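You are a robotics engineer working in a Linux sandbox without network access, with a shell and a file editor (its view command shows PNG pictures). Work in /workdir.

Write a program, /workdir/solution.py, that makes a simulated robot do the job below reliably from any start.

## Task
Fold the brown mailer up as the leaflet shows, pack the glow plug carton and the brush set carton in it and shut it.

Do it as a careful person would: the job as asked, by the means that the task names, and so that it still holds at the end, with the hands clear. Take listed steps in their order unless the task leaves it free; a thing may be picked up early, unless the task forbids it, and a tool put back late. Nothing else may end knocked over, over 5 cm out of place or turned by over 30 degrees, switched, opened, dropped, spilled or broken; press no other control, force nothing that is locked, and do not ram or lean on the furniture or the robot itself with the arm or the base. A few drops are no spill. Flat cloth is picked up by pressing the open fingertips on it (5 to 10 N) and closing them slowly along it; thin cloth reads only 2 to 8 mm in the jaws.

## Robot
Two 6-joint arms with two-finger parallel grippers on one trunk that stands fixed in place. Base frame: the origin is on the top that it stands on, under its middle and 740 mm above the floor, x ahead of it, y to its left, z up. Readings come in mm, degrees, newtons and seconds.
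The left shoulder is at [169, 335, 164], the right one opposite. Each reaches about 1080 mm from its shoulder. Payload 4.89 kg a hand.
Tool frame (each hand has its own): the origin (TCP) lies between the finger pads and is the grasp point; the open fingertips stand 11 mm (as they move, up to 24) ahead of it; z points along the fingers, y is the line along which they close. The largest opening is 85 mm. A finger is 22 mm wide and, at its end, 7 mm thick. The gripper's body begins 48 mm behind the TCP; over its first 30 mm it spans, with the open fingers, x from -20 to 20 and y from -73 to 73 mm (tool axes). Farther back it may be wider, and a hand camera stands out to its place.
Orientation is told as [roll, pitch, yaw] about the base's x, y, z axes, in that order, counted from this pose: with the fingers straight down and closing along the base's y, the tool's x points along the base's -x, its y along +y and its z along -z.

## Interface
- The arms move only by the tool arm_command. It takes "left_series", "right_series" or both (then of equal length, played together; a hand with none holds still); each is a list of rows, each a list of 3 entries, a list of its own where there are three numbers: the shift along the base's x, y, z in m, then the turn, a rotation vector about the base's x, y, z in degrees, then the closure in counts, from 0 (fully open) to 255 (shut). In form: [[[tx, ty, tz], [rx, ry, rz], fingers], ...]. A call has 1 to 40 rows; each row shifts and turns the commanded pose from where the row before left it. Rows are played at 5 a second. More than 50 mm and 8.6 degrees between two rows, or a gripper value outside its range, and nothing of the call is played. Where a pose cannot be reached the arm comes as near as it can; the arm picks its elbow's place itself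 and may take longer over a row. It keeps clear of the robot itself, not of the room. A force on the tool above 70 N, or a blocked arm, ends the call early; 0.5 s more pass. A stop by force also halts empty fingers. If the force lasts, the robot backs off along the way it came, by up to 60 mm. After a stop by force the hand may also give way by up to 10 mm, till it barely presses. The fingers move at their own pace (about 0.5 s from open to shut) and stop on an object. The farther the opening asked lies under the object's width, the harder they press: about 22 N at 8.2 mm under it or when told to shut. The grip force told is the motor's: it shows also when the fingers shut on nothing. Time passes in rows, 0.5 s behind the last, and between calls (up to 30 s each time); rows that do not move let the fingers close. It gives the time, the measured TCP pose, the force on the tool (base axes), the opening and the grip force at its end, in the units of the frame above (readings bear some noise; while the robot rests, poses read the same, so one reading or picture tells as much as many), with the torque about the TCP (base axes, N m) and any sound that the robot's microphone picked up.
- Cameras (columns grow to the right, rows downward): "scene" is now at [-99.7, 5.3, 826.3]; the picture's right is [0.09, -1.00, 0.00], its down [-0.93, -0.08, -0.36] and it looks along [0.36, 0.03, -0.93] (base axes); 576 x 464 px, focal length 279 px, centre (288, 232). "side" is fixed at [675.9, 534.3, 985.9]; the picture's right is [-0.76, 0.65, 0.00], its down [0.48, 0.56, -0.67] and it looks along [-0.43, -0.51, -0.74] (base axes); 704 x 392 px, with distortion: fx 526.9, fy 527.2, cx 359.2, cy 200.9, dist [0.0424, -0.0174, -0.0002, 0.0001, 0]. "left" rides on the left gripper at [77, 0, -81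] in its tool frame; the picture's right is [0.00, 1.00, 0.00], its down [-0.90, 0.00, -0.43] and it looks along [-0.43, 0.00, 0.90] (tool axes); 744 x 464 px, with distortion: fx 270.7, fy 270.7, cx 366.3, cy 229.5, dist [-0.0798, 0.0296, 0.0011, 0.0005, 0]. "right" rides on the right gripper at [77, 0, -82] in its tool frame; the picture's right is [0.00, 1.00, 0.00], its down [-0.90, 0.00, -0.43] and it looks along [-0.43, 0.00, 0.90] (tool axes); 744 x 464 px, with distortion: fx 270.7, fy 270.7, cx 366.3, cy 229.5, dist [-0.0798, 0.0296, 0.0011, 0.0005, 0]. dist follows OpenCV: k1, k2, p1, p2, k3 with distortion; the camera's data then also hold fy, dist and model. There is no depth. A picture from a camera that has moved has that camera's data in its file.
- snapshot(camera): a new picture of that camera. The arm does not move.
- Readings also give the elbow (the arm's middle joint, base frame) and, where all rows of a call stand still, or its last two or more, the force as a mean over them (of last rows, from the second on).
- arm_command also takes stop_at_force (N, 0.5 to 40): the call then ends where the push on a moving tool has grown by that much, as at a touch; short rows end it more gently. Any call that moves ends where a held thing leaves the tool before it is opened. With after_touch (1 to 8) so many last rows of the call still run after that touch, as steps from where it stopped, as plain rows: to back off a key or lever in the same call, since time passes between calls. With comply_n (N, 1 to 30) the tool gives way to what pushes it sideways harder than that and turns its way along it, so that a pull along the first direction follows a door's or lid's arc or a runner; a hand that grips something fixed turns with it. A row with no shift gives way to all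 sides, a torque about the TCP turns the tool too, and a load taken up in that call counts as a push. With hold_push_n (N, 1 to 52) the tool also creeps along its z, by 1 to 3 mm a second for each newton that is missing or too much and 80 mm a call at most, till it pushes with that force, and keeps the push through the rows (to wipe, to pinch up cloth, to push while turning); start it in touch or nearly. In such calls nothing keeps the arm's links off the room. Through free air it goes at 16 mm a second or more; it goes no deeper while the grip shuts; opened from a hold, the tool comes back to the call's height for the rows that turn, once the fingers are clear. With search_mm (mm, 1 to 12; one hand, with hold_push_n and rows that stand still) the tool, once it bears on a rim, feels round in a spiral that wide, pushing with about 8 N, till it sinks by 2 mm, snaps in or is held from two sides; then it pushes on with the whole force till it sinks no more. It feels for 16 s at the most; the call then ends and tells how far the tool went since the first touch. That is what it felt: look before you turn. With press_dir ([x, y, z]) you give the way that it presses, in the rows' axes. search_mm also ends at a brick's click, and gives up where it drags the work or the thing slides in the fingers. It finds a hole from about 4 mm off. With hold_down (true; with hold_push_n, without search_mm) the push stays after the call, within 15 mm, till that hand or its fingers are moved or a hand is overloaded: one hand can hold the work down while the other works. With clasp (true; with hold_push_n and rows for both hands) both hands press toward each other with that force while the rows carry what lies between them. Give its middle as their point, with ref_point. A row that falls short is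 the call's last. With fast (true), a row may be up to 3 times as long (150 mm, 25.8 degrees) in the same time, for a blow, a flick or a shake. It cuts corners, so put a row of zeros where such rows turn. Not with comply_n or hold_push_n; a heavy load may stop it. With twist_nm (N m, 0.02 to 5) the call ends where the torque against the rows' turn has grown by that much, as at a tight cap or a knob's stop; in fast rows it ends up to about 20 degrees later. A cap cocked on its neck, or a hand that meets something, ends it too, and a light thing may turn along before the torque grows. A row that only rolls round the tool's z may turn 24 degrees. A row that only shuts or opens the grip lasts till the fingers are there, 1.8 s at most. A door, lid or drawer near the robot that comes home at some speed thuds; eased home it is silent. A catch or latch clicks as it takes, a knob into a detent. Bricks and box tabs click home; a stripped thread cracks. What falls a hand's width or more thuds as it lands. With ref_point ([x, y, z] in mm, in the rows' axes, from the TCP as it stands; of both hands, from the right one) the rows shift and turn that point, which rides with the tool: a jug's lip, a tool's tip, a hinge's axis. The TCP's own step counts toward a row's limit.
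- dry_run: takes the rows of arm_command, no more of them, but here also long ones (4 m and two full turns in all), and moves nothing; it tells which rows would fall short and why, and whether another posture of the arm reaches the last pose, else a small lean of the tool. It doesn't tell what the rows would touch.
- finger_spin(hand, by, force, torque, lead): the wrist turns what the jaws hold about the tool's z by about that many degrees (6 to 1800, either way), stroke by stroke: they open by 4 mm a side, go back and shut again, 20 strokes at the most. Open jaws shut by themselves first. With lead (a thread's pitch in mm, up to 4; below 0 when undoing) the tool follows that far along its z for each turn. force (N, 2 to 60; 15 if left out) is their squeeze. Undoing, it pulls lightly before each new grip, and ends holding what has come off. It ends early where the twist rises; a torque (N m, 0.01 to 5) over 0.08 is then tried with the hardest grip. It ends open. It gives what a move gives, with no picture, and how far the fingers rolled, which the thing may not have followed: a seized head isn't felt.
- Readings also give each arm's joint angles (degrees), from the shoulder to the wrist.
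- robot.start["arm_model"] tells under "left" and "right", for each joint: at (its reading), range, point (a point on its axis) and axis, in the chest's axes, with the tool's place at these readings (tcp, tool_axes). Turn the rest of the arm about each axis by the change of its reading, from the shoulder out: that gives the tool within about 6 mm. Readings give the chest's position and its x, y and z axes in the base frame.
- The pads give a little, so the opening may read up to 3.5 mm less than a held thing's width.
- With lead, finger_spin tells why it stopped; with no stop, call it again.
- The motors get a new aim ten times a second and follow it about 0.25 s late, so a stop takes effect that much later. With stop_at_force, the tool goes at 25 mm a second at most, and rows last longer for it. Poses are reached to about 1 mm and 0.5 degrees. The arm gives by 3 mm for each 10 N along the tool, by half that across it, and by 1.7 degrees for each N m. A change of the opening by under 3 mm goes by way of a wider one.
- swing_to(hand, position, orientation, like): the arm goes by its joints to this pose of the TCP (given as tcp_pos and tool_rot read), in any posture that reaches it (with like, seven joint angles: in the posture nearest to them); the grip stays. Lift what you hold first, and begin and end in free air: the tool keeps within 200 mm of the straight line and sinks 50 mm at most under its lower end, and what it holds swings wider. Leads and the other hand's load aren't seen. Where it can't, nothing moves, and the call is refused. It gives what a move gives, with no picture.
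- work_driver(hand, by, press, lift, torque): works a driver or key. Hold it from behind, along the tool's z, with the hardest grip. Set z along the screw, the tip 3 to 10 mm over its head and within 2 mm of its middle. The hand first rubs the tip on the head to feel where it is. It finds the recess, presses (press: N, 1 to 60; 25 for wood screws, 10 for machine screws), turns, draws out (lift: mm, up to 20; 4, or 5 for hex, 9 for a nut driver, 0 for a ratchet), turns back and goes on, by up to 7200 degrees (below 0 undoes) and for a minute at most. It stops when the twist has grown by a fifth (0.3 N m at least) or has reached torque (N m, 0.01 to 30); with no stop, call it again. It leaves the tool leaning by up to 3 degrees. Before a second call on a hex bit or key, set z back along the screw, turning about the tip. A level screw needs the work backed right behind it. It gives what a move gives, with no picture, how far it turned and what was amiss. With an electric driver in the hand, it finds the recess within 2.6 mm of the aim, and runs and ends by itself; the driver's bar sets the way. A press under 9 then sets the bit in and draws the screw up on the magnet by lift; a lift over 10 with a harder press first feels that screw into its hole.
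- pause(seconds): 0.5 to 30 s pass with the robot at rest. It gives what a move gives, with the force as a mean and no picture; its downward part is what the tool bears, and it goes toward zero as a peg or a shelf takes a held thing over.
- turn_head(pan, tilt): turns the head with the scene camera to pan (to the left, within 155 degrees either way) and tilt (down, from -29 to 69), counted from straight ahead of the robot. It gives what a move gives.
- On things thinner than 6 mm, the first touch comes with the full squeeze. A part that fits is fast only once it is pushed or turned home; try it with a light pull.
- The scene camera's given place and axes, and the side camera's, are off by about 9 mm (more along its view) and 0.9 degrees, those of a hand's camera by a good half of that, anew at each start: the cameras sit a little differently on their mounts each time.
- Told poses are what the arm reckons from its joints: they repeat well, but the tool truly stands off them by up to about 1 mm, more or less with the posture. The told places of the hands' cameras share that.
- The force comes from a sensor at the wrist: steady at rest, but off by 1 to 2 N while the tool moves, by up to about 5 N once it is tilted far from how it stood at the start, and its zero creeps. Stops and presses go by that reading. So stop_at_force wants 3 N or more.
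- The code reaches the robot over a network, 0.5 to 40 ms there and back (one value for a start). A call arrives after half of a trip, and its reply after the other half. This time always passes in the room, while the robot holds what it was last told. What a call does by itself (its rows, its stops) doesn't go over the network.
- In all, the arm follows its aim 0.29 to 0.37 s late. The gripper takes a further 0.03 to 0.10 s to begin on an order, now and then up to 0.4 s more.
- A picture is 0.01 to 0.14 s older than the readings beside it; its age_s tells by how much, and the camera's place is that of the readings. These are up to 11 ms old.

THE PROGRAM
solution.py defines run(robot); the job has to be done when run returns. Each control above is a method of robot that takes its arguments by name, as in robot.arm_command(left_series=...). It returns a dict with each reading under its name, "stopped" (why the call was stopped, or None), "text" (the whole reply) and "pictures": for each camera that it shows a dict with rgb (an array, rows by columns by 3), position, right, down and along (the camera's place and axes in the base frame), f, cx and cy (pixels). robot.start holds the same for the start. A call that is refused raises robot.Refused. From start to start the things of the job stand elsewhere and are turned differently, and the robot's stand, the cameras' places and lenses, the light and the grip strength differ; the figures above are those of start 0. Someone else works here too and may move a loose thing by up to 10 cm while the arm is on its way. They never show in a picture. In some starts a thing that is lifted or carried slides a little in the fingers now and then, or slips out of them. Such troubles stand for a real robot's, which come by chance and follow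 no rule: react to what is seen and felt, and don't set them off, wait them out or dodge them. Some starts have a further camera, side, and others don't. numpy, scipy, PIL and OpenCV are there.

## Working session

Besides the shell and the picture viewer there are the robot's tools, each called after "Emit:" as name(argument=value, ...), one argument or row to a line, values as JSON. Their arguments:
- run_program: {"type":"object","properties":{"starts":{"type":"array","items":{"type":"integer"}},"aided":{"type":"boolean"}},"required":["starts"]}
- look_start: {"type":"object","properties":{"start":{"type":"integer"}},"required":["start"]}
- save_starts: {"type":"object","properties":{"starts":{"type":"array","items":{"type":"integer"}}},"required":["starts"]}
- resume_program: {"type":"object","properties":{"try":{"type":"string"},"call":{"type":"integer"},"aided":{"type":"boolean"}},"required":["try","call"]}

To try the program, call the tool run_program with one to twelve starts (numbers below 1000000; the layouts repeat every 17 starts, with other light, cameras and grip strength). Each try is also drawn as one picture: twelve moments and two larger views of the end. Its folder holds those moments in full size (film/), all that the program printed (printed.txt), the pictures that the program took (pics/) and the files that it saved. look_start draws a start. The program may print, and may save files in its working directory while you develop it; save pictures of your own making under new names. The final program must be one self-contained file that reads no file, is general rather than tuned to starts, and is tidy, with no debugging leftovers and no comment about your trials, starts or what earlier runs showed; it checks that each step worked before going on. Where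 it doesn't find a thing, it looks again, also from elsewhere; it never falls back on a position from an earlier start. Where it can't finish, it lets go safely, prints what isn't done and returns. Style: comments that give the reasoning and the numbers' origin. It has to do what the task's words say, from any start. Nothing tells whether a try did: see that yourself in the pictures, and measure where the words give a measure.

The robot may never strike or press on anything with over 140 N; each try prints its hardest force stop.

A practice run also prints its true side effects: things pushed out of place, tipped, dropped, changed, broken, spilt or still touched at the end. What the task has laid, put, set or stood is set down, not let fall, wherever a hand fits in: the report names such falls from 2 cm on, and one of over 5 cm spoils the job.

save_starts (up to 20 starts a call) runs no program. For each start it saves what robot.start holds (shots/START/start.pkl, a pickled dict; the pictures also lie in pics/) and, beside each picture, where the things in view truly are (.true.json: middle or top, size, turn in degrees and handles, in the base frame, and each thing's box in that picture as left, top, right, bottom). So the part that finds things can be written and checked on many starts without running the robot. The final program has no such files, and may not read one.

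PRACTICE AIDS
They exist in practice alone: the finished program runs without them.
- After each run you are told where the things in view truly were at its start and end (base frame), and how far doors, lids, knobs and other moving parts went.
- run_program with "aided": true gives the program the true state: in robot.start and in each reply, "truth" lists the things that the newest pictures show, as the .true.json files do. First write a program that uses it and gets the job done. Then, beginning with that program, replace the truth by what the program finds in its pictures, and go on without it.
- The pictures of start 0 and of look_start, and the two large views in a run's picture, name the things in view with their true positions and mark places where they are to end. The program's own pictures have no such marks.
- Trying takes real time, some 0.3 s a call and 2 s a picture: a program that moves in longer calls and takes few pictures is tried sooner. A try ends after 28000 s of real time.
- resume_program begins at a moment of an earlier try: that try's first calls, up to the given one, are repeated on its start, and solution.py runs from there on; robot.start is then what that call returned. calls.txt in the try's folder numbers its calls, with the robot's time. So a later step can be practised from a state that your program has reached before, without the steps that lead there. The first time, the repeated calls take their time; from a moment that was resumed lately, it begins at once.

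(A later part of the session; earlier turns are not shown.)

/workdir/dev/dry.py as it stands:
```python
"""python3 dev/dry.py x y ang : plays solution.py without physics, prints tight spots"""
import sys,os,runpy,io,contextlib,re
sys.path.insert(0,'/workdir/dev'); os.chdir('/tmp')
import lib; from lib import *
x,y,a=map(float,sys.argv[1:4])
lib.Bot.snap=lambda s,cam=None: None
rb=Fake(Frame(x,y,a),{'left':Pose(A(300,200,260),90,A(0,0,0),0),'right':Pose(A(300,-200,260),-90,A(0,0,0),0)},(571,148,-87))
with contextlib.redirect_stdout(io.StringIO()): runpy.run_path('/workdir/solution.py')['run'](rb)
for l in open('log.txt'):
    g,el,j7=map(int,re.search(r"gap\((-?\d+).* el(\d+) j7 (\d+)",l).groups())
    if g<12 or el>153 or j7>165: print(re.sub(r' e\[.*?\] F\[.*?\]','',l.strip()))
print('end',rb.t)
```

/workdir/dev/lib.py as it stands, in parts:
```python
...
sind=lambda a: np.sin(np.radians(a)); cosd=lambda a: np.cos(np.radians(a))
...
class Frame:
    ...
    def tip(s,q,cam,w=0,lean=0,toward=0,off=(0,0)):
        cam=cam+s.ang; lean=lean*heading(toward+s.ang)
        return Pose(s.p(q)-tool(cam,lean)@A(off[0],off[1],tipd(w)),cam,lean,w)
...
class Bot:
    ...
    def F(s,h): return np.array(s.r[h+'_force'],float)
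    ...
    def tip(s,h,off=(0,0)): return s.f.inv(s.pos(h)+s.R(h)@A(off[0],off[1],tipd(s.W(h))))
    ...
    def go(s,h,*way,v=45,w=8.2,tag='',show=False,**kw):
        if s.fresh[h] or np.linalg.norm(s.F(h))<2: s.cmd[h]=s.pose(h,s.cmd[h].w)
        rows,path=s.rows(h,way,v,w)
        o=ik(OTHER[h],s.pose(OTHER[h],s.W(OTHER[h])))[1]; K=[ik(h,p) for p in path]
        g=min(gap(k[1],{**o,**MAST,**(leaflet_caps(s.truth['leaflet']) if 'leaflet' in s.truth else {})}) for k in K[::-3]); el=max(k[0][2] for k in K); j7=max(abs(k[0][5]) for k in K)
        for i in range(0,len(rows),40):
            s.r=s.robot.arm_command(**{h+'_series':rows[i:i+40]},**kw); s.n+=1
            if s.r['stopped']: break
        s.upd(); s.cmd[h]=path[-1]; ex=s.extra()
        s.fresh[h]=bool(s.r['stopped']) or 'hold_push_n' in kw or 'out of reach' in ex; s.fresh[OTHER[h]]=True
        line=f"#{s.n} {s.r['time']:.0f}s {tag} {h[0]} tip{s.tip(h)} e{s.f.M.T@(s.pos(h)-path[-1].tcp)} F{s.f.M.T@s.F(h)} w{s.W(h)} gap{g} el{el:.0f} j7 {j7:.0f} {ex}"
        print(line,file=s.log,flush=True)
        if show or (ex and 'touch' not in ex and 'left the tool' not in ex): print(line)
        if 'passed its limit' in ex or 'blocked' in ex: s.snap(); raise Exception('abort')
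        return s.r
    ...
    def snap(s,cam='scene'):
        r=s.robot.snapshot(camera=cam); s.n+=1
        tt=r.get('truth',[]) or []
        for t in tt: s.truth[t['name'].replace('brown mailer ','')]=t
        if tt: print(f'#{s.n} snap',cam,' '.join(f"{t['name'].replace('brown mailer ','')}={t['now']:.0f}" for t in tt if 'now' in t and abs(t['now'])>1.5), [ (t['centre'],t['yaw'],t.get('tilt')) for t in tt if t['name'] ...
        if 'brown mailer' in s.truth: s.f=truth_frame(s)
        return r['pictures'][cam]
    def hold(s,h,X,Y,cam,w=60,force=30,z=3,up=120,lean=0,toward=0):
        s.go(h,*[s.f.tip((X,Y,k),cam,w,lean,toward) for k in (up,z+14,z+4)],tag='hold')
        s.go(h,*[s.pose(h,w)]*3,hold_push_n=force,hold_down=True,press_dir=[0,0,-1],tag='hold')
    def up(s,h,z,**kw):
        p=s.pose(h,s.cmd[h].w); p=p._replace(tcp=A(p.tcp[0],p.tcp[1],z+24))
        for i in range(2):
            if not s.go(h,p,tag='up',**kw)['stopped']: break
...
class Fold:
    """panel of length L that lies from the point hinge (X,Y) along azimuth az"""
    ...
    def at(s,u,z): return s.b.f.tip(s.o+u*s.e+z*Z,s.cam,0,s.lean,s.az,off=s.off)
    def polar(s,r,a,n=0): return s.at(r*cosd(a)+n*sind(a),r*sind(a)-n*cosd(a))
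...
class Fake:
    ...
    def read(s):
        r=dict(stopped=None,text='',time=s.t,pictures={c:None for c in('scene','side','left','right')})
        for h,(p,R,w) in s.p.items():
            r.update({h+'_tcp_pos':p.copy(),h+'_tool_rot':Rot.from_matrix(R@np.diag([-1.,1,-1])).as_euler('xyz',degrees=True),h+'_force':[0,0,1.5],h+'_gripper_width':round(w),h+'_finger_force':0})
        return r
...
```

View /workdir/runs/024_start12/film.png

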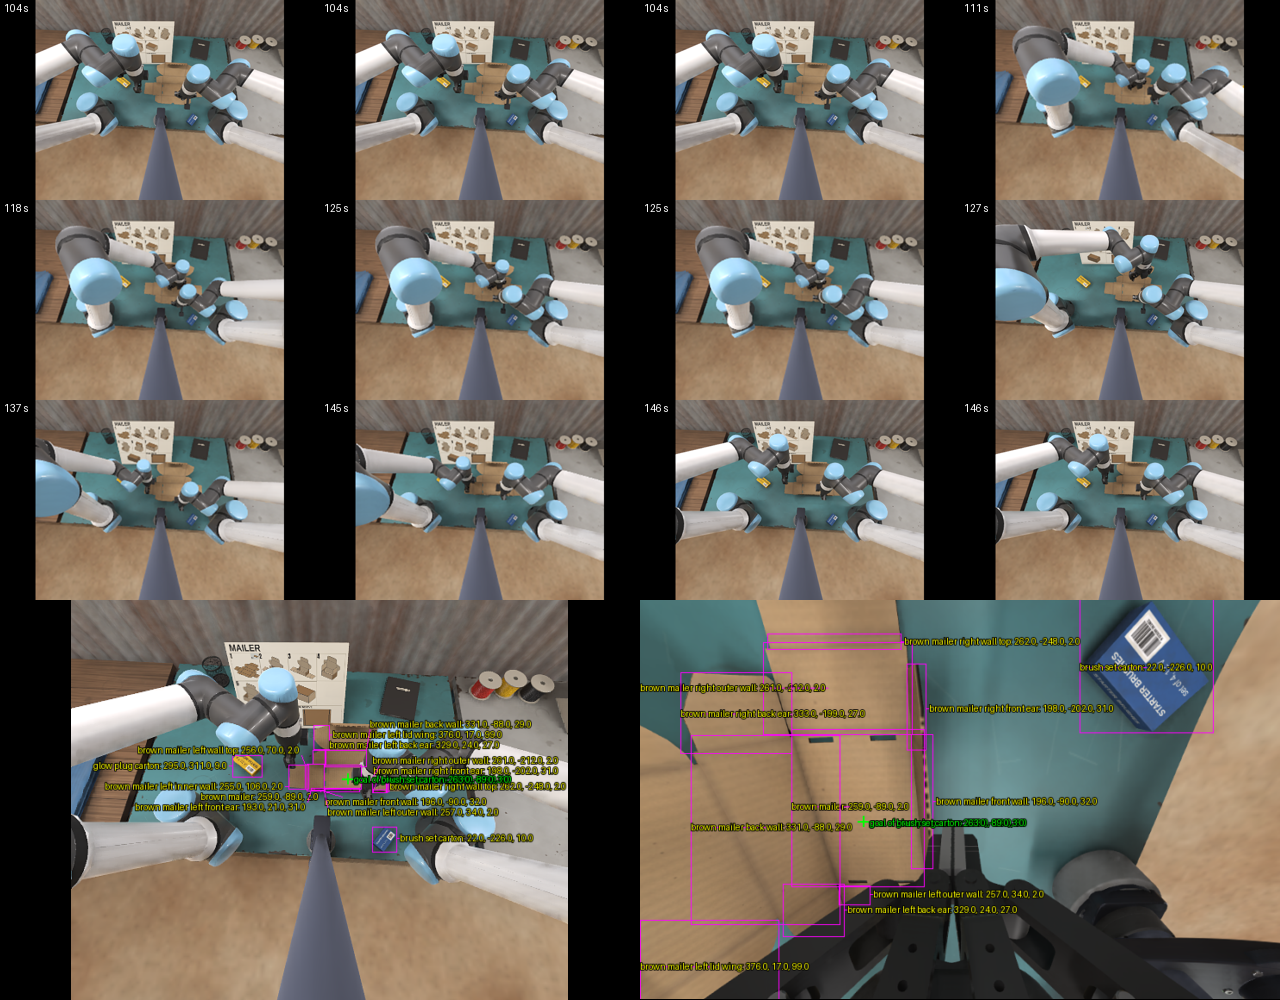

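Emit:
resume_program(
  try="024_start12",
  call=72,
  aided=true,
)

```text
start 12: the program ran to its end; ended at 168 s after 12 calls; force stops 0; side effects: post box is still touched; picture: runs/025_start12/film.png
truly, at the start (base frame, mm): brown mailer middle [168.0, 50.0, 2.0], turned -101.0 degrees; glow plug carton middle [295.0, 311.0, 9.0], turned -126.0 degrees; brown mailer inside top [172.0, 50.0, 3.0], turned -101.0 degrees; brush set carton middle [22.0, -226.0, 10.0], turned -38.0 degrees; leaflet middle [571.0, 148.0, 133.0], turned -87.0 degrees; pen pot middle [710.0, 500.0, 49.0], turned -90.0 degrees; brown mailer tuck flap middle [416.0, 2.0, 2.0], turned to -0.0 degrees (shut 90.0, open 0.0); brown mailer lid middle [337.0, 18.0, 2.0], turned to -0.0 degrees (shut 90.0, open 0.0); brown mailer right lid wing middle [317.0, -84.0, 2.0], turned to 0.0 degrees (shut 90.0, open 0.0); brown mailer left lid wing middle [356.0, 119.0, 2.0], turned to 0.0 degrees (shut 90.0, open 0.0); brown mailer left inner wall middle [206.0, 241.0, 2.0], turned to 0.0 degrees (shut 90.0, open 0.0); notebook middle [660.0, -320.0, 7.0], turned -102.0 degrees
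truly, at the end (base frame, mm): brown mailer middle [265.0, -92.0, 2.0], turned -92.0 degrees; glow plug carton middle [295.0, 311.0, 9.0], turned -126.0 degrees; brown mailer inside top [269.0, -92.0, 3.0], turned -92.0 degrees; brush set carton middle [22.0, -226.0, 10.0], turned -38.0 degrees; brown mailer front wall middle [202.0, -90.0, 32.0], turned to 73.1 degrees (shut 90.0, open 0.0); brown mailer right outer wall middle [260.0, -215.0, 2.0], turned to 0.9 degrees (shut 90.0, open 0.0); brown mailer right front ear middle [197.0, -201.0, 31.0], turned to -1.5 degrees (shut 90.0, open 0.0); brown mailer back wall middle [333.0, -95.0, 31.0], turned to 65.1 degrees (shut 90.0, open 0.0); brown mailer right back ear middle [328.0, -206.0, 30.0], turned to -1.1 degrees (shut 90.0, open 0.0); brown mailer right wall top middle [258.0, -251.0, 3.0], turned to 0.1 degrees (shut 90.0, open 0.0); brown mailer left front ear middle [227.0, 5.0, 38.0], turned to 69.2 degrees (shut 90.0, open 0.0); brown mailer left lid wing middle [364.0, 5.0, 112.0], turned to 24.5 degrees (shut 90.0, open 0.0); brown mailer left back ear middle [317.0, 4.0, 39.0], turned to 62.1 degrees (shut 90.0, open 0.0); brown mailer left wall top middle [271.0, 67.0, 2.0], turned to 0.3 degrees (shut 90.0, open 0.0); brown mailer left inner wall middle [273.0, 102.0, 2.0], turned to 0.5 degrees (shut 90.0, open 0.0); brown mailer left outer wall middle [270.0, 31.0, 2.0], turned to -0.0 degrees (shut 90.0, open 0.0)
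truly, parts that move: brown mailer tuck flap turns from 90 (shut) to 0 (open) degrees: -0 at the start, -0 to 79.8 on the way, 77.3 at the end; brown mailer lid turns from 90 (shut) to 0 (open) degrees: -0 at the start, -0 to 1.7 on the way, 1.1 at the end; brown mailer right lid wing turns from 90 (shut) to 0 (open) degrees: 0 at the start, 0 to 0.2 on the way, 0.2 at the end; brown mailer left lid wing turns from 90 (shut) to 0 (open) degrees: 0 at the start, 0 to 55 on the way, 24.5 at the end; brown mailer left inner wall turns from 90 (shut) to 0 (open) degrees: 0 at the start, 0 to 0.6 on the way, 0.5 at the end; brown mailer front wall turns from 90 (shut) to 0 (open) degrees: 0.1 at the start, 0 to 143.7 on the way, 73.1 at the end; brown mailer right front ear turns from 90 (shut) to 0 (open) degrees: 0.2 at the start, -10 to 0.2 on the way, -1.5 at the end; brown mailer right outer wall turns from 90 (shut) to 0 (open) degrees: 0 at the start, 0 to 1 on the way, 0.9 at the end
#1 snap scene front wall=74 right front ear=-2 left front ear=-2 back wall=56 [([259.0, -89.0, 2.0], -89.0, 0)]
#5 158s ear l tip[-26.1  70.1  24.3] e[-0.1  0.3  0.3] F[-0.1  0.9  0.5] w0.0 gap(42, 'f2-knuckle') el144 j7 44 
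#7 snap scene front wall=73 right front ear=-2 back wall=56 left front ear=69 [([260.0, -89.0, 2.0], -89.0, 0)]
#9 165s ear l tip[34.4 70.5 23.5] e[ 0.2  0.8 -0.5] F[-0.2  3.5 -1.1] w0.0 gap(61, 'f1-knuckle') el145 j7 65 
#11 snap scene front wall=73 back wall=65 left front ear=69 left lid wing=24 left back ear=62 [([265.0, -92.0, 2.0], -92.0, 0)]
#12 snap left front wall=73 back wall=65 left front ear=69 left lid wing=24 left back ear=62 [([265.0, -92.0, 2.0], -92.0, 0)]
```

```bash
cd /workdir; cat runs/025*/log.txt; ls runs/025*/pics runs/025*/film;  tail -3 runs/025*/calls.txt
```

```text
#2 151s hold r tip[-10.6 -44.7   6.4] e[-0.6  0.3 -0.6] F[-0.1 -0.2  0.8] w50.0 gap(130, 'knuckle-w3') el146 j7 40 
#3 153s hold r tip[-10.3 -44.3   3. ] e[ 0.2  0.5 -4. ] F[-6.8 -1.  31.1] w53.2 gap(146, 'cam-bracket') el146 j7 32 
#4 154s ear0 l tip[-91.7 127.9  24.1] e[ 0.4 -0.1  0.1] F[-0.6 -0.3  0.6] w0.0 gap(63, 'knuckle-bracket') el148 j7 50 
#5 158s ear l tip[-26.1  70.1  24.3] e[-0.1  0.3  0.3] F[-0.1  0.9  0.5] w0.0 gap(42, 'f2-knuckle') el144 j7 44 
#6 160s ear2 l tip[ -8.3 149.4 109.5] e[-0.4 -0.5 -0.5] F[-0.6 -0.2  0. ] w0.0 gap(61, 'w3-knuckle') el139 j7 51 
#8 162s ear0 l tip[ 99.7 127.9  24. ] e[-0.1 -0.2  0. ] F[0.4 0.3 0.9] w0.0 gap(138, 'knuckle-knuckle') el143 j7 72 
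#9 165s ear l tip[34.4 70.5 23.5] e[ 0.2  0.8 -0.5] F[-0.2  3.5 -1.1] w0.0 gap(61, 'f1-knuckle') el145 j7 65 
#10 168s ear2 l tip[  8.1 149.4 109.6] e[ 0.  -0.6 -0.5] F[ 0.6 -0.6  0.2] w0.0 gap(72, 'f1-knuckle') el150 j7 63 
runs/025_start12/film:
00_104s.png
01_111s.png
02_118s.png
03_125s.png
04_133s.png
05_142s.png
06_146s.png
07_146s.png
08_154s.png
09_160s.png
10_168s.png
11_168s.png

runs/025_start12/pics:
099_scene.json
099_scene.png
100_scene.json
100_scene.png
107_scene.json
107_scene.png
111_scene.json
111_scene.png
112_left.json
112_left.png
82 167.6 s arm_command
83 167.6 s snapshot
84 167.7 s snapshot
```

View /workdir/runs/025_start12/film.png

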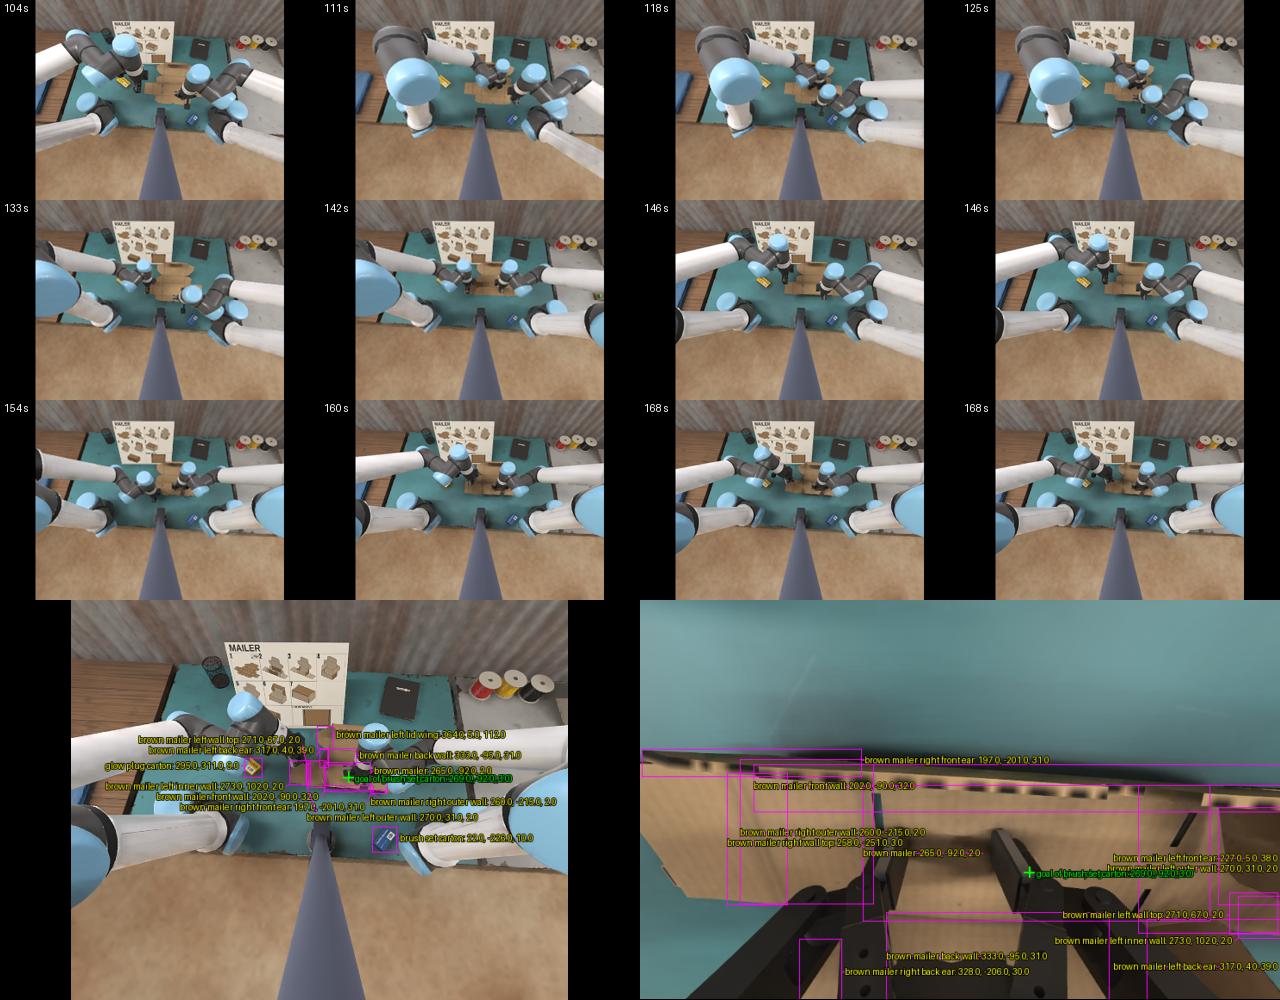

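```bash
cd /workdir; cat >> dev/lib.py <<'E'

def lift_side(b,h,sy,top=75,r=126):
    t=Fold(b,h,(0,sy*155.5),sy*90,70.5,True); L=t.L
    b.go(h,t.at(L+8,100),t.at(L+8,12),tag='over')
    b.go(h,t.at(L+8,-6),stop_at_force=3,v=4,tag='table')
    t.o[2]=b.tip(h)[2]+1.5; z0=-1.8
    b.go(h,t.at(L+8,z0),t.at(L-8,z0),stop_at_force=3,v=2,tag='edge')
    u=t.u(); print('edge off %.1f z0 %.1f'%(u-L,t.o[2]-1.5)); t.o+=(u-L)*t.e
    pre=3
    b.go(h,t.at(L-pre,z0-0.5),v=4,tag='preload',show=True); b.snap('side')
    b.go(h,*[t.polar(L-pre,a,1.5) for a in (3,7,12,18,25,33)],tag='lift1',show=True); b.snap('side')
    t.o-=65*t.e
    b.go(h,*[t.polar(r,a,1.5) for a in np.linspace(22,45,5)],tag='lift2',show=True); b.snap('side')
    b.go(h,*[t.polar(r,a,1.5) for a in np.linspace(50,top,5)],tag='lift3',show=True); b.snap('side')
    b.go(h,t.polar(r+30,top,1.5),tag='release'); b.snap('side')
E
cat > solution.py <<'E'
import sys; sys.path.insert(0,'/workdir/dev')
from lib import *
def run(robot):
    b=Bot(robot); b.snap(); f=b.f
    b.up('right',100)
    b.hold('right',0,-60,-90,w=50,up=100,force=20)
    b.snap()
    lift_side(b,'left',1)
    b.snap('scene')
E
python3 dev/dry.py 265 -92 -2
```

```text
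end 9.999999999999996
```

Emit:
resume_program(
  try="025_start12",
  call=83,
  aided=true,
)

```text
start 12: the program ran to its end; ended at 188 s after 20 calls; force stops 0; side effects: post box is still touched; picture: runs/026_start12/film.png
truly, at the start (base frame, mm): brown mailer middle [168.0, 50.0, 2.0], turned -101.0 degrees; glow plug carton middle [295.0, 311.0, 9.0], turned -126.0 degrees; brown mailer inside top [172.0, 50.0, 3.0], turned -101.0 degrees; brush set carton middle [22.0, -226.0, 10.0], turned -38.0 degrees; leaflet middle [571.0, 148.0, 133.0], turned -87.0 degrees; pen pot middle [710.0, 500.0, 49.0], turned -90.0 degrees; brown mailer tuck flap middle [416.0, 2.0, 2.0], turned to -0.0 degrees (shut 90.0, open 0.0); brown mailer lid middle [337.0, 18.0, 2.0], turned to -0.0 degrees (shut 90.0, open 0.0); brown mailer right lid wing middle [317.0, -84.0, 2.0], turned to 0.0 degrees (shut 90.0, open 0.0); brown mailer left lid wing middle [356.0, 119.0, 2.0], turned to 0.0 degrees (shut 90.0, open 0.0); brown mailer left inner wall middle [206.0, 241.0, 2.0], turned to 0.0 degrees (shut 90.0, open 0.0); notebook middle [660.0, -320.0, 7.0], turned -102.0 degrees
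truly, at the end (base frame, mm): brown mailer middle [265.0, -92.0, 2.0], turned -92.0 degrees; glow plug carton middle [295.0, 311.0, 9.0], turned -126.0 degrees; brown mailer inside top [269.0, -92.0, 3.0], turned -92.0 degrees; brush set carton middle [22.0, -226.0, 10.0], turned -38.0 degrees; brown mailer right outer wall middle [260.0, -215.0, 2.0], turned to 0.6 degrees (shut 90.0, open 0.0); brown mailer right front ear middle [197.0, -201.0, 31.0], turned to -1.5 degrees (shut 90.0, open 0.0); brown mailer right back ear middle [328.0, -206.0, 30.0], turned to -1.1 degrees (shut 90.0, open 0.0); brown mailer front wall middle [201.0, -90.0, 32.0], turned to 73.1 degrees (shut 90.0, open 0.0); brown mailer back wall middle [333.0, -95.0, 31.0], turned to 65.0 degrees (shut 90.0, open 0.0); brown mailer right wall top middle [258.0, -251.0, 2.0], turned to 0.1 degrees (shut 90.0, open 0.0); brown mailer left lid wing middle [364.0, 5.0, 112.0], turned to 24.5 degrees (shut 90.0, open 0.0); brown mailer right inner wall middle [257.0, -286.0, 3.0], turned to 0.0 degrees (shut 90.0, open 0.0); brown mailer right lid wing middle [364.0, -200.0, 108.0], turned to 0.2 degrees (shut 90.0, open 0.0); brown mailer lid middle [369.0, -96.0, 108.0], turned to -0.2 degrees (shut 90.0, open 0.0); brown mailer left front ear middle [227.0, 5.0, 38.0], turned to 69.1 degrees (shut 90.0, open 0.0); brown mailer left back ear middle [317.0, 5.0, 39.0], turned to 62.1 degrees (shut 90.0, open 0.0)
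truly, parts that move: brown mailer tuck flap turns from 90 (shut) to 0 (open) degrees: -0 at the start, -0 to 77.5 on the way, 77.5 at the end; brown mailer lid turns from 90 (shut) to 0 (open) degrees: -0 at the start, -0.2 to 1.1 on the way, -0.2 at the end; brown mailer right lid wing turns from 90 (shut) to 0 (open) degrees: 0 at the start, 0 to 0.2 on the way, 0.2 at the end; brown mailer left lid wing turns from 90 (shut) to 0 (open) degrees: 0 at the start, 0 to 55 on the way, 24.5 at the end; brown mailer left inner wall turns from 90 (shut) to 0 (open) degrees: 0 at the start, 0 to 0.5 on the way, 0.5 at the end; brown mailer front wall turns from 90 (shut) to 0 (open) degrees: 73.7 at the start, 73.1 to 73.7 on the way, 73.1 at the end; brown mailer right front ear turns from 90 (shut) to 0 (open) degrees: -1.6 at the start, -1.6 to -1.5 on the way, -1.5 at the end; brown mailer right outer wall turns from 90 (shut) to 0 (open) degrees: 0 at the start, 0 to 1 on the way, 0.6 at the end
#1 snap scene front wall=73 back wall=65 left front ear=69 left lid wing=24 left back ear=62 [([265.0, -92.0, 2.0], -92.0, 0)]
#6 snap scene front wall=73 back wall=65 left front ear=69 left lid wing=24 left back ear=62 [([265.0, -92.0, 2.0], -92.0, 0)]
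edge off 3.6 z0 0.5
#10 182s preload l tip[ -0.4 237.9   0.7] e[-0.4  0.3  1. ] F[-1.4  1.5  3.6] w0.0 gap(203, 'knuckle-bracket') el146 j7 63 
#11 snap side front wall=73 back wall=65 [([265.0, -92.0, 2.0], -92.0, 0)]
#12 184s lift1 l tip[ -0.6 227.9  37.3] e[-0.7  0.4 -0.2] F[-0.   0.2  0.1] w0.0 gap(200, 'knuckle-bracket') el145 j7 63 
#13 snap side front wall=73 back wall=65 left front ear=69 [([265.0, -92.0, 2.0], -92.0, 0)]
#14 185s lift2 l tip[  0.8 194.7  89.9] e[ 0.9 -0.7 -0.1] F[-0.3 -0.2 -0.2] w0.0 gap(170, 'w3-w2') el141 j7 60 
#15 snap side front wall=73 back wall=65 left back ear=62 left front ear=69 left lid wing=24 [([265.0, -92.0, 2.0], -92.0, 0)]
#16 187s lift3 l tip[ -0.4 139.6 123.4] e[-0.5  0.4  0.1] F[-0.6  0.7 -0.1] w0.0 gap(115, 'w3-w3') el132 j7 55 
#17 snap side front wall=73 back wall=65 left lid wing=24 left front ear=69 left back ear=62 [([265.0, -92.0, 2.0], -92.0, 0)]
#19 snap side front wall=73 back wall=65 left lid wing=24 left front ear=69 left back ear=62 [([265.0, -92.0, 2.0], -92.0, 0)]
#20 snap scene front wall=73 back wall=65 left lid wing=24 left front ear=69 left back ear=62 [([265.0, -92.0, 2.0], -92.0, 0)]
```

```bash
cd /workdir; python3 - <<'E'
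s=open('dev/lib.py').read()
i=s.index('def lift_side')
s=s[:i]+'''
def bite(t,force,clear=8,low=12,up=100):
    """fingertip onto the table beside the edge, then against it till it pushes with force; returns the commanded u"""
    b,h,L=t.b,t.h,t.L
    b.go(h,t.at(L+clear,up),t.at(L+clear,low),tag='over'); F0=b.F(h)
    b.go(h,t.at(L+clear,-6),stop_at_force=3,v=4,tag='table')
    t.o[2]=b.tip(h)[2]+1.5; u=L-force/3+1
    for i in range(6):
        b.go(h,t.at(u,-1.8),v=5,tag='bite'); F=(b.F(h)-F0)@b.f.M@t.e
        print('bite u-L %.1f true %.1f F %.1f Fz %.1f'%(u-L,t.u()-L,F,b.F(h)[2]))
        if F>force-2 or isinstance(b.robot,Fake): break
        u-=min((force-F)/2.8,3)
    t.o+=(t.u()+F/7-L)*t.e
    return F
def lift_side(b,h,sy,top=75,r=126):
    t=Fold(b,h,(0,sy*155.5),sy*90,70.5,True); L=t.L
    bite(t,10); pre=3.5
    b.snap('side')
    b.go(h,*[t.polar(L-pre,a,1.5) for a in (3,7,12,18,25,33)],tag='lift1',show=True); b.snap('side')
    t.o-=65*t.e
    b.go(h,*[t.polar(r,a,1.5) for a in np.linspace(22,45,5)],tag='lift2',show=True); b.snap('side')
    b.go(h,*[t.polar(r,a,1.5) for a in np.linspace(50,top,5)],tag='lift3',show=True); b.snap('side')
    b.go(h,t.polar(r+30,top,1.5),tag='release'); b.snap('side')
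'''
s=s.replace("if s.fresh[h] or np.linalg.norm(s.F(h))<2:","if s.fresh[h] or np.linalg.norm(s.F(h))<1.2:")
s=s.replace("""        if tt: print(f'#{s.n} snap',cam,' '.join(f"{t['name'].replace('brown mailer ','')}={t['now']:.0f}" for t in tt if 'now' in t and abs(t['now'])>1.5), [ (t['centre'],t['yaw'],t.get('tilt')) for t in tt if t['name']=='brown mailer'])""",
"""        short=lambda n: ''.join(w[0] for w in n.replace('brown mailer ','').split()).upper()
        if tt: print(f'#{s.n} {cam}',' '.join(f"{short(t['name'])}={t['now']:.0f}" for t in sorted(tt,key=lambda t:t['name']) if 'now' in t and abs(t['now'])>1.5), *[ (t['centre'],t['yaw'],t.get('tilt')) for t in tt if t['name']=='brown mailer'])""")
open('dev/lib.py','w').write(s)
E
cat > solution.py <<'E'
import sys; sys.path.insert(0,'/workdir/dev')
from lib import *
def run(robot):
    b=Bot(robot); b.snap(); f=b.f
    lift_side(b,'left',1)
    b.snap('scene')
E
grep -n snapshot runs/026*/calls.txt | tail -12
```

```text
72:72 146.3 s snapshot
73:73 146.4 s snapshot
79:79 160.0 s snapshot
83:83 167.6 s snapshot
84:84 167.7 s snapshot
89:89 175.5 s snapshot
94:94 181.8 s snapshot
96:96 183.7 s snapshot
98:98 185.5 s snapshot
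100:100 187.2 s snapshot
102:102 188.2 s snapshot
103:103 188.2 s snapshot
```

Emit:
resume_program(
  try="026_start12",
  call=88,
  aided=true,
)

```text
start 12: the program ran to its end; ended at 188 s after 15 calls; force stops 0; side effects: post box is still touched; picture: runs/027_start12/film.png
truly, at the start (base frame, mm): brown mailer middle [168.0, 50.0, 2.0], turned -101.0 degrees; glow plug carton middle [295.0, 311.0, 9.0], turned -126.0 degrees; brown mailer inside top [172.0, 50.0, 3.0], turned -101.0 degrees; brush set carton middle [22.0, -226.0, 10.0], turned -38.0 degrees; leaflet middle [571.0, 148.0, 133.0], turned -87.0 degrees; pen pot middle [710.0, 500.0, 49.0], turned -90.0 degrees; brown mailer tuck flap middle [416.0, 2.0, 2.0], turned to -0.0 degrees (shut 90.0, open 0.0); brown mailer lid middle [337.0, 18.0, 2.0], turned to -0.0 degrees (shut 90.0, open 0.0); brown mailer right lid wing middle [317.0, -84.0, 2.0], turned to 0.0 degrees (shut 90.0, open 0.0); brown mailer left lid wing middle [356.0, 119.0, 2.0], turned to 0.0 degrees (shut 90.0, open 0.0); brown mailer left inner wall middle [206.0, 241.0, 2.0], turned to 0.0 degrees (shut 90.0, open 0.0); notebook middle [660.0, -320.0, 7.0], turned -102.0 degrees
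truly, at the end (base frame, mm): brown mailer middle [265.0, -92.0, 2.0], turned -92.0 degrees; glow plug carton middle [295.0, 311.0, 9.0], turned -126.0 degrees; brown mailer inside top [269.0, -92.0, 3.0], turned -92.0 degrees; brush set carton middle [22.0, -226.0, 10.0], turned -38.0 degrees; brown mailer right outer wall middle [260.0, -216.0, 2.0], turned to 0.6 degrees (shut 90.0, open 0.0); brown mailer right front ear middle [197.0, -201.0, 31.0], turned to -1.5 degrees (shut 90.0, open 0.0); brown mailer right back ear middle [328.0, -206.0, 29.0], turned to -1.1 degrees (shut 90.0, open 0.0); brown mailer front wall middle [201.0, -90.0, 32.0], turned to 73.1 degrees (shut 90.0, open 0.0); brown mailer back wall middle [333.0, -95.0, 31.0], turned to 64.9 degrees (shut 90.0, open 0.0); brown mailer right wall top middle [259.0, -251.0, 2.0], turned to 0.1 degrees (shut 90.0, open 0.0); brown mailer left lid wing middle [364.0, 5.0, 112.0], turned to 24.5 degrees (shut 90.0, open 0.0); brown mailer right inner wall middle [257.0, -287.0, 3.0], turned to 0.0 degrees (shut 90.0, open 0.0); brown mailer right lid wing middle [365.0, -200.0, 108.0], turned to 0.2 degrees (shut 90.0, open 0.0); brown mailer lid middle [369.0, -96.0, 108.0], turned to -0.2 degrees (shut 90.0, open 0.0); brown mailer left front ear middle [227.0, 5.0, 38.0], turned to 69.1 degrees (shut 90.0, open 0.0); brown mailer left back ear middle [317.0, 4.0, 39.0], turned to 62.1 degrees (shut 90.0, open 0.0)
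truly, parts that move: brown mailer tuck flap turns from 90 (shut) to 0 (open) degrees: -0 at the start, -0 to 77.5 on the way, 77.5 at the end; brown mailer lid turns from 90 (shut) to 0 (open) degrees: -0 at the start, -0.2 to -0 on the way, -0.2 at the end; brown mailer right lid wing turns from 90 (shut) to 0 (open) degrees: 0 at the start, 0 to 0.2 on the way, 0.2 at the end; brown mailer left lid wing turns from 90 (shut) to 0 (open) degrees: 0 at the start, 0 to 24.5 on the way, 24.5 at the end; brown mailer left inner wall turns from 90 (shut) to 0 (open) degrees: 0 at the start, -0.1 to 15.3 on the way, -0.1 at the end; brown mailer front wall turns from 90 (shut) to 0 (open) degrees: 73.1 at the start, 73.1 to 73.1 on the way, 73.1 at the end; brown mailer right outer wall turns from 90 (shut) to 0 (open) degrees: 0.9 at the start, 0.6 to 0.9 on the way, 0.6 at the end; brown mailer right front ear turns from 90 (shut) to 0 (open) degrees: -1.5 at the start, -1.5 to -1.5 on the way, -1.5 at the end
#1 scene BW=65 FW=73 LBE=62 LFE=69 LLW=24 ([265.0, -92.0, 2.0], -92.0, 0)
bite u-L -2.3 true -0.9 F 3.9 Fz 1.3
bite u-L -4.5 true -1.0 F 10.1 Fz 2.7
#6 side BW=65 FW=73 ([265.0, -92.0, 2.0], -92.0, 0)
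#7 183s lift1 l tip[ -0.7 226.1  37.5] e[-0.8  2.   0.3] F[1.1 6.4 0.9] w0.0 gap(198, 'knuckle-bracket') el145 j7 62 
#8 side BW=65 FW=73 LBE=62 LFE=69 LIW=15 LWT=16 ([265.0, -92.0, 2.0], -92.0, 0)
#9 185s lift2 l tip[ -0.2 192.5  90.3] e[-0.2  0.3  0.3] F[-0.1  0.4 -0.4] w0.0 gap(167, 'w3-w2') el140 j7 60 
#10 side BW=65 FW=73 LBE=62 LFE=69 LLW=24 LWT=4 ([265.0, -92.0, 2.0], -92.0, 0)
#11 187s lift3 l tip[ -0.8 136.4 123. ] e[-0.7  0.4 -0.3] F[-0.5  0.3  0.2] w0.0 gap(111, 'w3-w3') el132 j7 55 
#12 side BW=65 FW=73 LBE=62 LFE=69 LLW=24 ([265.0, -92.0, 2.0], -92.0, 0)
#14 side BW=65 FW=73 LBE=62 LFE=69 LLW=24 ([265.0, -92.0, 2.0], -92.0, 0)
#15 scene BW=65 FW=73 LBE=62 LFE=69 LLW=24 ([265.0, -92.0, 2.0], -92.0, 0)
```

```bash
cd /workdir; python3 - <<'E'
s=open('dev/lib.py').read()
i=s.index('def lift_side')
s=s[:i]+'''def lift_side(b,h,sy,top=80):
    t=Fold(b,h,(0,sy*155.5),sy*90,70.5,True); L=t.L
    bite(t,14); pre=5.5
    way=[]
    for a in [3,7,12,18]+list(np.linspace(25,top,int((top-25)/7.5)+1)):
        t.lean=15*a/top; way.append(t.polar(L-pre-1.5*a/top,a*0.96,1.5))
    b.go(h,*way[:7],tag='lift1',show=True); b.snap('side')
    b.go(h,*way[7:],tag='lift2',show=True); b.snap('side')
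    b.go(h,t.polar(L+6,top,1.5),t.polar(L+25,top,1.5),tag='release'); b.snap('side')
'''
open('dev/lib.py','w').write(s)
E
```

```text
(no output)
```

Emit:
resume_program(
  try="026_start12",
  call=88,
  aided=true,
)

```text
start 12: the program ran to its end; ended at 187 s after 12 calls; force stops 0; side effects: post box is still touched; picture: runs/028_start12/film.png
truly, at the start (base frame, mm): brown mailer middle [168.0, 50.0, 2.0], turned -101.0 degrees; glow plug carton middle [295.0, 311.0, 9.0], turned -126.0 degrees; brown mailer inside top [172.0, 50.0, 3.0], turned -101.0 degrees; brush set carton middle [22.0, -226.0, 10.0], turned -38.0 degrees; leaflet middle [571.0, 148.0, 133.0], turned -87.0 degrees; pen pot middle [710.0, 500.0, 49.0], turned -90.0 degrees; brown mailer tuck flap middle [416.0, 2.0, 2.0], turned to -0.0 degrees (shut 90.0, open 0.0); brown mailer lid middle [337.0, 18.0, 2.0], turned to -0.0 degrees (shut 90.0, open 0.0); brown mailer right lid wing middle [317.0, -84.0, 2.0], turned to 0.0 degrees (shut 90.0, open 0.0); brown mailer left lid wing middle [356.0, 119.0, 2.0], turned to 0.0 degrees (shut 90.0, open 0.0); brown mailer left inner wall middle [206.0, 241.0, 2.0], turned to 0.0 degrees (shut 90.0, open 0.0); notebook middle [660.0, -320.0, 7.0], turned -102.0 degrees
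truly, at the end (base frame, mm): brown mailer middle [265.0, -93.0, 2.0], turned -92.0 degrees; glow plug carton middle [295.0, 311.0, 9.0], turned -126.0 degrees; brown mailer inside top [269.0, -93.0, 3.0], turned -92.0 degrees; brush set carton middle [22.0, -226.0, 10.0], turned -38.0 degrees; brown mailer right outer wall middle [260.0, -216.0, 2.0], turned to 0.6 degrees (shut 90.0, open 0.0); brown mailer right front ear middle [197.0, -201.0, 31.0], turned to -1.5 degrees (shut 90.0, open 0.0); brown mailer right back ear middle [328.0, -206.0, 29.0], turned to -1.1 degrees (shut 90.0, open 0.0); brown mailer front wall middle [201.0, -90.0, 32.0], turned to 73.1 degrees (shut 90.0, open 0.0); brown mailer back wall middle [333.0, -95.0, 31.0], turned to 64.9 degrees (shut 90.0, open 0.0); brown mailer left inner wall middle [272.0, 98.0, 18.0], turned to 29.9 degrees (shut 90.0, open 0.0); brown mailer right wall top middle [259.0, -252.0, 2.0], turned to 0.1 degrees (shut 90.0, open 0.0); brown mailer left wall top middle [271.0, 67.0, 2.0], turned to -0.5 degrees (shut 90.0, open 0.0); brown mailer left front ear middle [227.0, 5.0, 38.0], turned to 69.1 degrees (shut 90.0, open 0.0); brown mailer left back ear middle [317.0, 4.0, 39.0], turned to 62.1 degrees (shut 90.0, open 0.0); brown mailer left lid wing middle [364.0, 5.0, 112.0], turned to 24.5 degrees (shut 90.0, open 0.0); brown mailer left outer wall middle [269.0, 31.0, 2.0], turned to 0.2 degrees (shut 90.0, open 0.0)
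truly, parts that move: brown mailer tuck flap turns from 90 (shut) to 0 (open) degrees: -0 at the start, -0 to -0 on the way, -0 at the end; brown mailer lid turns from 90 (shut) to 0 (open) degrees: -0 at the start, -0.2 to -0 on the way, -0.2 at the end; brown mailer right lid wing turns from 90 (shut) to 0 (open) degrees: 0 at the start, 0 to 0.2 on the way, 0.2 at the end; brown mailer left lid wing turns from 90 (shut) to 0 (open) degrees: 0 at the start, 0 to 24.5 on the way, 24.5 at the end; brown mailer left inner wall turns from 90 (shut) to 0 (open) degrees: 0 at the start, 0 to 64 on the way, 29.9 at the end; brown mailer right outer wall turns from 90 (shut) to 0 (open) degrees: 0.7 at the start, 0.6 to 0.7 on the way, 0.6 at the end; brown mailer right front ear turns from 90 (shut) to 0 (open) degrees: -1.5 at the start, -1.5 to -1.5 on the way, -1.5 at the end; brown mailer right back ear turns from 90 (shut) to 0 (open) degrees: -1.1 at the start, -1.1 to -1.1 on the way, -1.1 at the end
#1 scene BW=65 FW=73 LBE=62 LFE=69 LLW=24 ([265.0, -92.0, 2.0], -92.0, 0)
bite u-L -3.7 true -0.9 F 8.6 Fz 2.9
bite u-L -5.6 true -1.3 F 13.4 Fz 2.9
#6 184s lift1 l tip[ -0.8 220.1  41.2] e[-0.8  2.1  1.3] F[-1.1  6.2  3.4] w0.0 gap(200, 'knuckle-bracket') el145 j7 65 
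#7 side BW=65 FW=73 LBE=62 LFE=69 LIW=28 LWT=14 ([265.0, -93.0, 2.0], -92.0, 0)
#8 185s lift2 l tip[ -0.6 184.2  61.3] e[-0.7  0.5  0.7] F[0.1 1.3 1.1] w0.0 gap(190, 'w3-w3') el145 j7 65 
#9 side BW=65 FW=73 LBE=62 LFE=69 LIW=64 LLW=24 LOW=5 LWT=11 ([265.0, -93.0, 2.0], -92.0, 0)
#11 side BW=65 FW=73 LBE=62 LFE=69 LIW=30 LLW=24 ([265.0, -93.0, 2.0], -92.0, 0)
#12 scene BW=65 FW=73 LBE=62 LFE=69 LIW=30 LLW=24 ([265.0, -93.0, 2.0], -92.0, 0)
```

```bash
cd /workdir; cat >> dev/lib.py <<'E'

def roll(b,h,sy,X=-5,cam=180):
    def T(Y,z,w,lean): return b.f.tip((X,sy*Y,z),cam,w,lean,sy*90,off=(0,-sy*(w/2+3.5)*(1 if cam==180 else -1)))   # middle of the inner fingertip
    def go(way,tag,**k): b.go(h,*way,tag=tag,show=True,**k); b.snap('side')
    b.go(h,T(245,110,0,25),T(245,14,0,25),tag='behind')
    go([T(215,14,0,25),T(165,14,0,25)],'A1',v=15)
    go([T(96+68*cosd(a),max(14,68*sind(a)-12),0,25) for a in range(20,91,10)],'A2',v=12)
    go([T(95,72,0,25),T(84,86,20,22),T(68,92,45,20)],'B1',v=10)
    go([T(58,84,50,20),T(52,70,50,20)],'B2',v=10)
    go([T(52,55,50,15),T(55,42,46,8)],'B3',v=8)
    go([T(62,34,36,3),T(70,30,22,0)],'B4',v=6)
    go([T(76,30,15,0)]+[b.f.tip((X,sy*87.3,29),cam,0)]*3,'pinch',v=6)
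    go([b.f.tip((X,sy*87.3,32),cam,25)]*2+[b.f.tip((X,sy*87.3,130),cam,25)],'off')
E
cat > solution.py <<'E'
import sys; sys.path.insert(0,'/workdir/dev')
from lib import *
def run(robot):
    b=Bot(robot); b.snap(); f=b.f
    roll(b,'left',1)
    b.snap('scene')
E
python3 dev/dry.py 265 -92 -2; tail -3 runs/028*/calls.txt
```

```text
#1 3s behind l tip[ -5.  248.2  12.5] w0 gap(187, 'knuckle-leaflet0') el159 j7 65
#2 4s A1 l tip[ -5.  168.2  12.5] w0 gap(156, 'cam-bracket') el158 j7 22
end 10.599999999999994
98 186.6 s arm_command
99 186.6 s snapshot
100 186.6 s snapshot
```

Emit:
resume_program(
  try="028_start12",
  call=99,
  aided=true,
)

```text
start 12: the program ran to its end; ended at 204 s after 19 calls; force stops 0; side effects: post box is still touched; picture: runs/029_start12/film.png
truly, at the start (base frame, mm): brown mailer middle [168.0, 50.0, 2.0], turned -101.0 degrees; glow plug carton middle [295.0, 311.0, 9.0], turned -126.0 degrees; brown mailer inside top [172.0, 50.0, 3.0], turned -101.0 degrees; brush set carton middle [22.0, -226.0, 10.0], turned -38.0 degrees; leaflet middle [571.0, 148.0, 133.0], turned -87.0 degrees; pen pot middle [710.0, 500.0, 49.0], turned -90.0 degrees; brown mailer tuck flap middle [416.0, 2.0, 2.0], turned to -0.0 degrees (shut 90.0, open 0.0); brown mailer lid middle [337.0, 18.0, 2.0], turned to -0.0 degrees (shut 90.0, open 0.0); brown mailer right lid wing middle [317.0, -84.0, 2.0], turned to 0.0 degrees (shut 90.0, open 0.0); brown mailer left lid wing middle [356.0, 119.0, 2.0], turned to 0.0 degrees (shut 90.0, open 0.0); brown mailer left inner wall middle [206.0, 241.0, 2.0], turned to 0.0 degrees (shut 90.0, open 0.0); notebook middle [660.0, -320.0, 7.0], turned -102.0 degrees
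truly, at the end (base frame, mm): brown mailer middle [259.0, -91.0, 2.0], turned -89.0 degrees; glow plug carton middle [295.0, 311.0, 9.0], turned -126.0 degrees; brown mailer inside top [263.0, -91.0, 3.0], turned -89.0 degrees; brush set carton middle [22.0, -226.0, 10.0], turned -38.0 degrees; brown mailer right outer wall middle [262.0, -214.0, 2.0], turned to 0.4 degrees (shut 90.0, open 0.0); brown mailer right back ear middle [330.0, -200.0, 29.0], turned to -1.1 degrees (shut 90.0, open 0.0); brown mailer right front ear middle [198.0, -204.0, 31.0], turned to -1.5 degrees (shut 90.0, open 0.0); brown mailer back wall middle [327.0, -89.0, 31.0], turned to 63.9 degrees (shut 90.0, open 0.0); brown mailer front wall middle [196.0, -92.0, 32.0], turned to 73.7 degrees (shut 90.0, open 0.0); brown mailer right wall top middle [263.0, -250.0, 2.0], turned to 0.1 degrees (shut 90.0, open 0.0); brown mailer left lid wing middle [353.0, 13.0, 111.0], turned to 24.4 degrees (shut 90.0, open 0.0); brown mailer left front ear middle [215.0, 4.0, 38.0], turned to 69.3 degrees (shut 90.0, open 0.0); brown mailer left back ear middle [305.0, 9.0, 39.0], turned to 62.0 degrees (shut 90.0, open 0.0); brown mailer right inner wall middle [264.0, -285.0, 2.0], turned to 0.0 degrees (shut 90.0, open 0.0); brown mailer right lid wing middle [367.0, -192.0, 107.0], turned to 0.2 degrees (shut 90.0, open 0.0); brown mailer tuck flap middle [365.0, -88.0, 172.0], turned to 77.5 degrees (shut 90.0, open 0.0)
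truly, parts that move: brown mailer tuck flap turns from 90 (shut) to 0 (open) degrees: -0 at the start, -0 to 77.5 on the way, 77.5 at the end; brown mailer lid turns from 90 (shut) to 0 (open) degrees: -0 at the start, -0.2 to -0 on the way, -0.2 at the end; brown mailer right lid wing turns from 90 (shut) to 0 (open) degrees: 0 at the start, 0 to 0.2 on the way, 0.2 at the end; brown mailer left lid wing turns from 90 (shut) to 0 (open) degrees: 0 at the start, 0 to 24.5 on the way, 24.4 at the end; brown mailer left inner wall turns from 90 (shut) to 0 (open) degrees: 0 at the start, 0 to 85.9 on the way, 58.2 at the end; brown mailer right outer wall turns from 90 (shut) to 0 (open) degrees: 0.7 at the start, 0.4 to 0.7 on the way, 0.4 at the end; brown mailer right front ear turns from 90 (shut) to 0 (open) degrees: -1.5 at the start, -1.5 to -1.5 on the way, -1.5 at the end; brown mailer right back ear turns from 90 (shut) to 0 (open) degrees: -1.1 at the start, -1.1 to -1.1 on the way, -1.1 at the end
#1 scene BW=65 FW=73 LBE=62 LFE=69 LIW=30 LLW=24 ([265.0, -93.0, 2.0], -92.0, 0)
#3 192s A1 l tip[ -6.  168.8  14.6] e[-1.   0.7  2.1] F[0.4 3.7 2.2] w0.0 gap(155, 'cam-bracket') el158 j7 23 
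#4 side BW=65 FW=73 LBE=62 LFE=69 LIW=86 LWT=11 ([265.0, -92.0, 2.0], -92.0, 0)
#5 195s A2 l tip[-5.6 99.2 56.4] e[-0.6  0.1  1.9] F[0.2 0.3 1.5] w0.0 gap(95, 'knuckle-w3') el152 j7 34 
#6 side BW=65 FW=73 LBE=62 LFE=69 LIW=59 LLW=24 ([265.0, -92.0, 2.0], -92.0, 0)
#7 196s B1 l tip[-5.5 92.4 85.1] e[-0.5  0.   2. ] F[0.2 0.1 0.8] w44.8 gap(74, 'knuckle-w3') el142 j7 37 
#8 side BW=65 FW=73 LBE=62 LFE=69 LIW=58 LLW=24 ([265.0, -92.0, 2.0], -92.0, 0)
#9 198s B2 l tip[-5.3 78.6 60.1] e[-0.3 -0.1 -0.2] F[-0.1  0.7  1.2] w50.0 gap(59, 'knuckle-w3') el136 j7 39 
#10 side BW=65 FW=73 LBE=62 LFE=69 LIW=58 LLW=24 ([265.0, -92.0, 2.0], -92.0, 0)
#11 200s B3 l tip[-4.3 80.9 39.3] e[ 0.7 -0.3  1. ] F[0.8 1.2 2.2] w46.0 gap(43, 'knuckle-w3') el135 j7 43 
#12 side BW=65 FW=74 LBE=62 LFE=68 LIW=58 LLW=24 ([265.0, -92.0, 2.0], -92.0, 0)
#13 201s B4 l tip[-2.5 84.1 32.3] e[ 2.5 -0.4  2.3] F[5.5 1.9 6.2] w22.8 gap(38, 'knuckle-w3') el127 j7 46 
#14 side BW=64 FW=80 LBE=62 LFE=78 LIW=58 LLW=24 ([263.0, -92.0, 2.0], -91.0, 0)
#15 202s pinch l tip[-2.9 87.4 31.3] e[2.  0.1 2.3] F[6.6 0.2 5.7] w0.0 gap(41, 'knuckle-w3') el126 j7 47 
#16 side BW=64 FW=80 LBE=62 LFE=88 LIW=58 LLW=24 ([260.0, -91.0, 2.0], -89.0, 0)
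#17 204s off l tip[ -5.2  87.7 130.3] e[-0.1  0.4  0.3] F[-0.3 -0.4  0.1] w24.8 gap(41, 'knuckle-w3') el126 j7 50 
#18 side BW=64 FW=74 LBE=62 LFE=69 LLW=24 TF=78 ([259.0, -91.0, 2.0], -89.0, 0)
#19 scene BW=64 FW=74 LBE=62 LFE=69 LLW=24 TF=78 ([259.0, -91.0, 2.0], -89.0, 0)
```

```bash
cd /workdir; cat > solution.py <<'E'
import sys; sys.path.insert(0,'/workdir/dev')
from lib import *
def run(robot):
    b=Bot(robot); b.snap(); h='left'
    t=Fold(b,h,(0,159),90,67,True)
    b.go(h,t.at(75,100),t.at(75,15),t.at(60,15),t.at(40,35))
    for a in (90,110,130,145,160,172):
        b.go(h,t.polar(45,a-8,1.5),t.polar(45,a,1.5),tag=f'a{a}',show=True); b.snap('side'); 
    b.go(h,*[t.polar(45,a,4) for a in (150,130,110,90,70)],t.at(30,100))
    b.snap('side'); b.snap('left')
E
python3 dev/dry.py 265 -92 -2
```

```text
end 5.400000000000002
```

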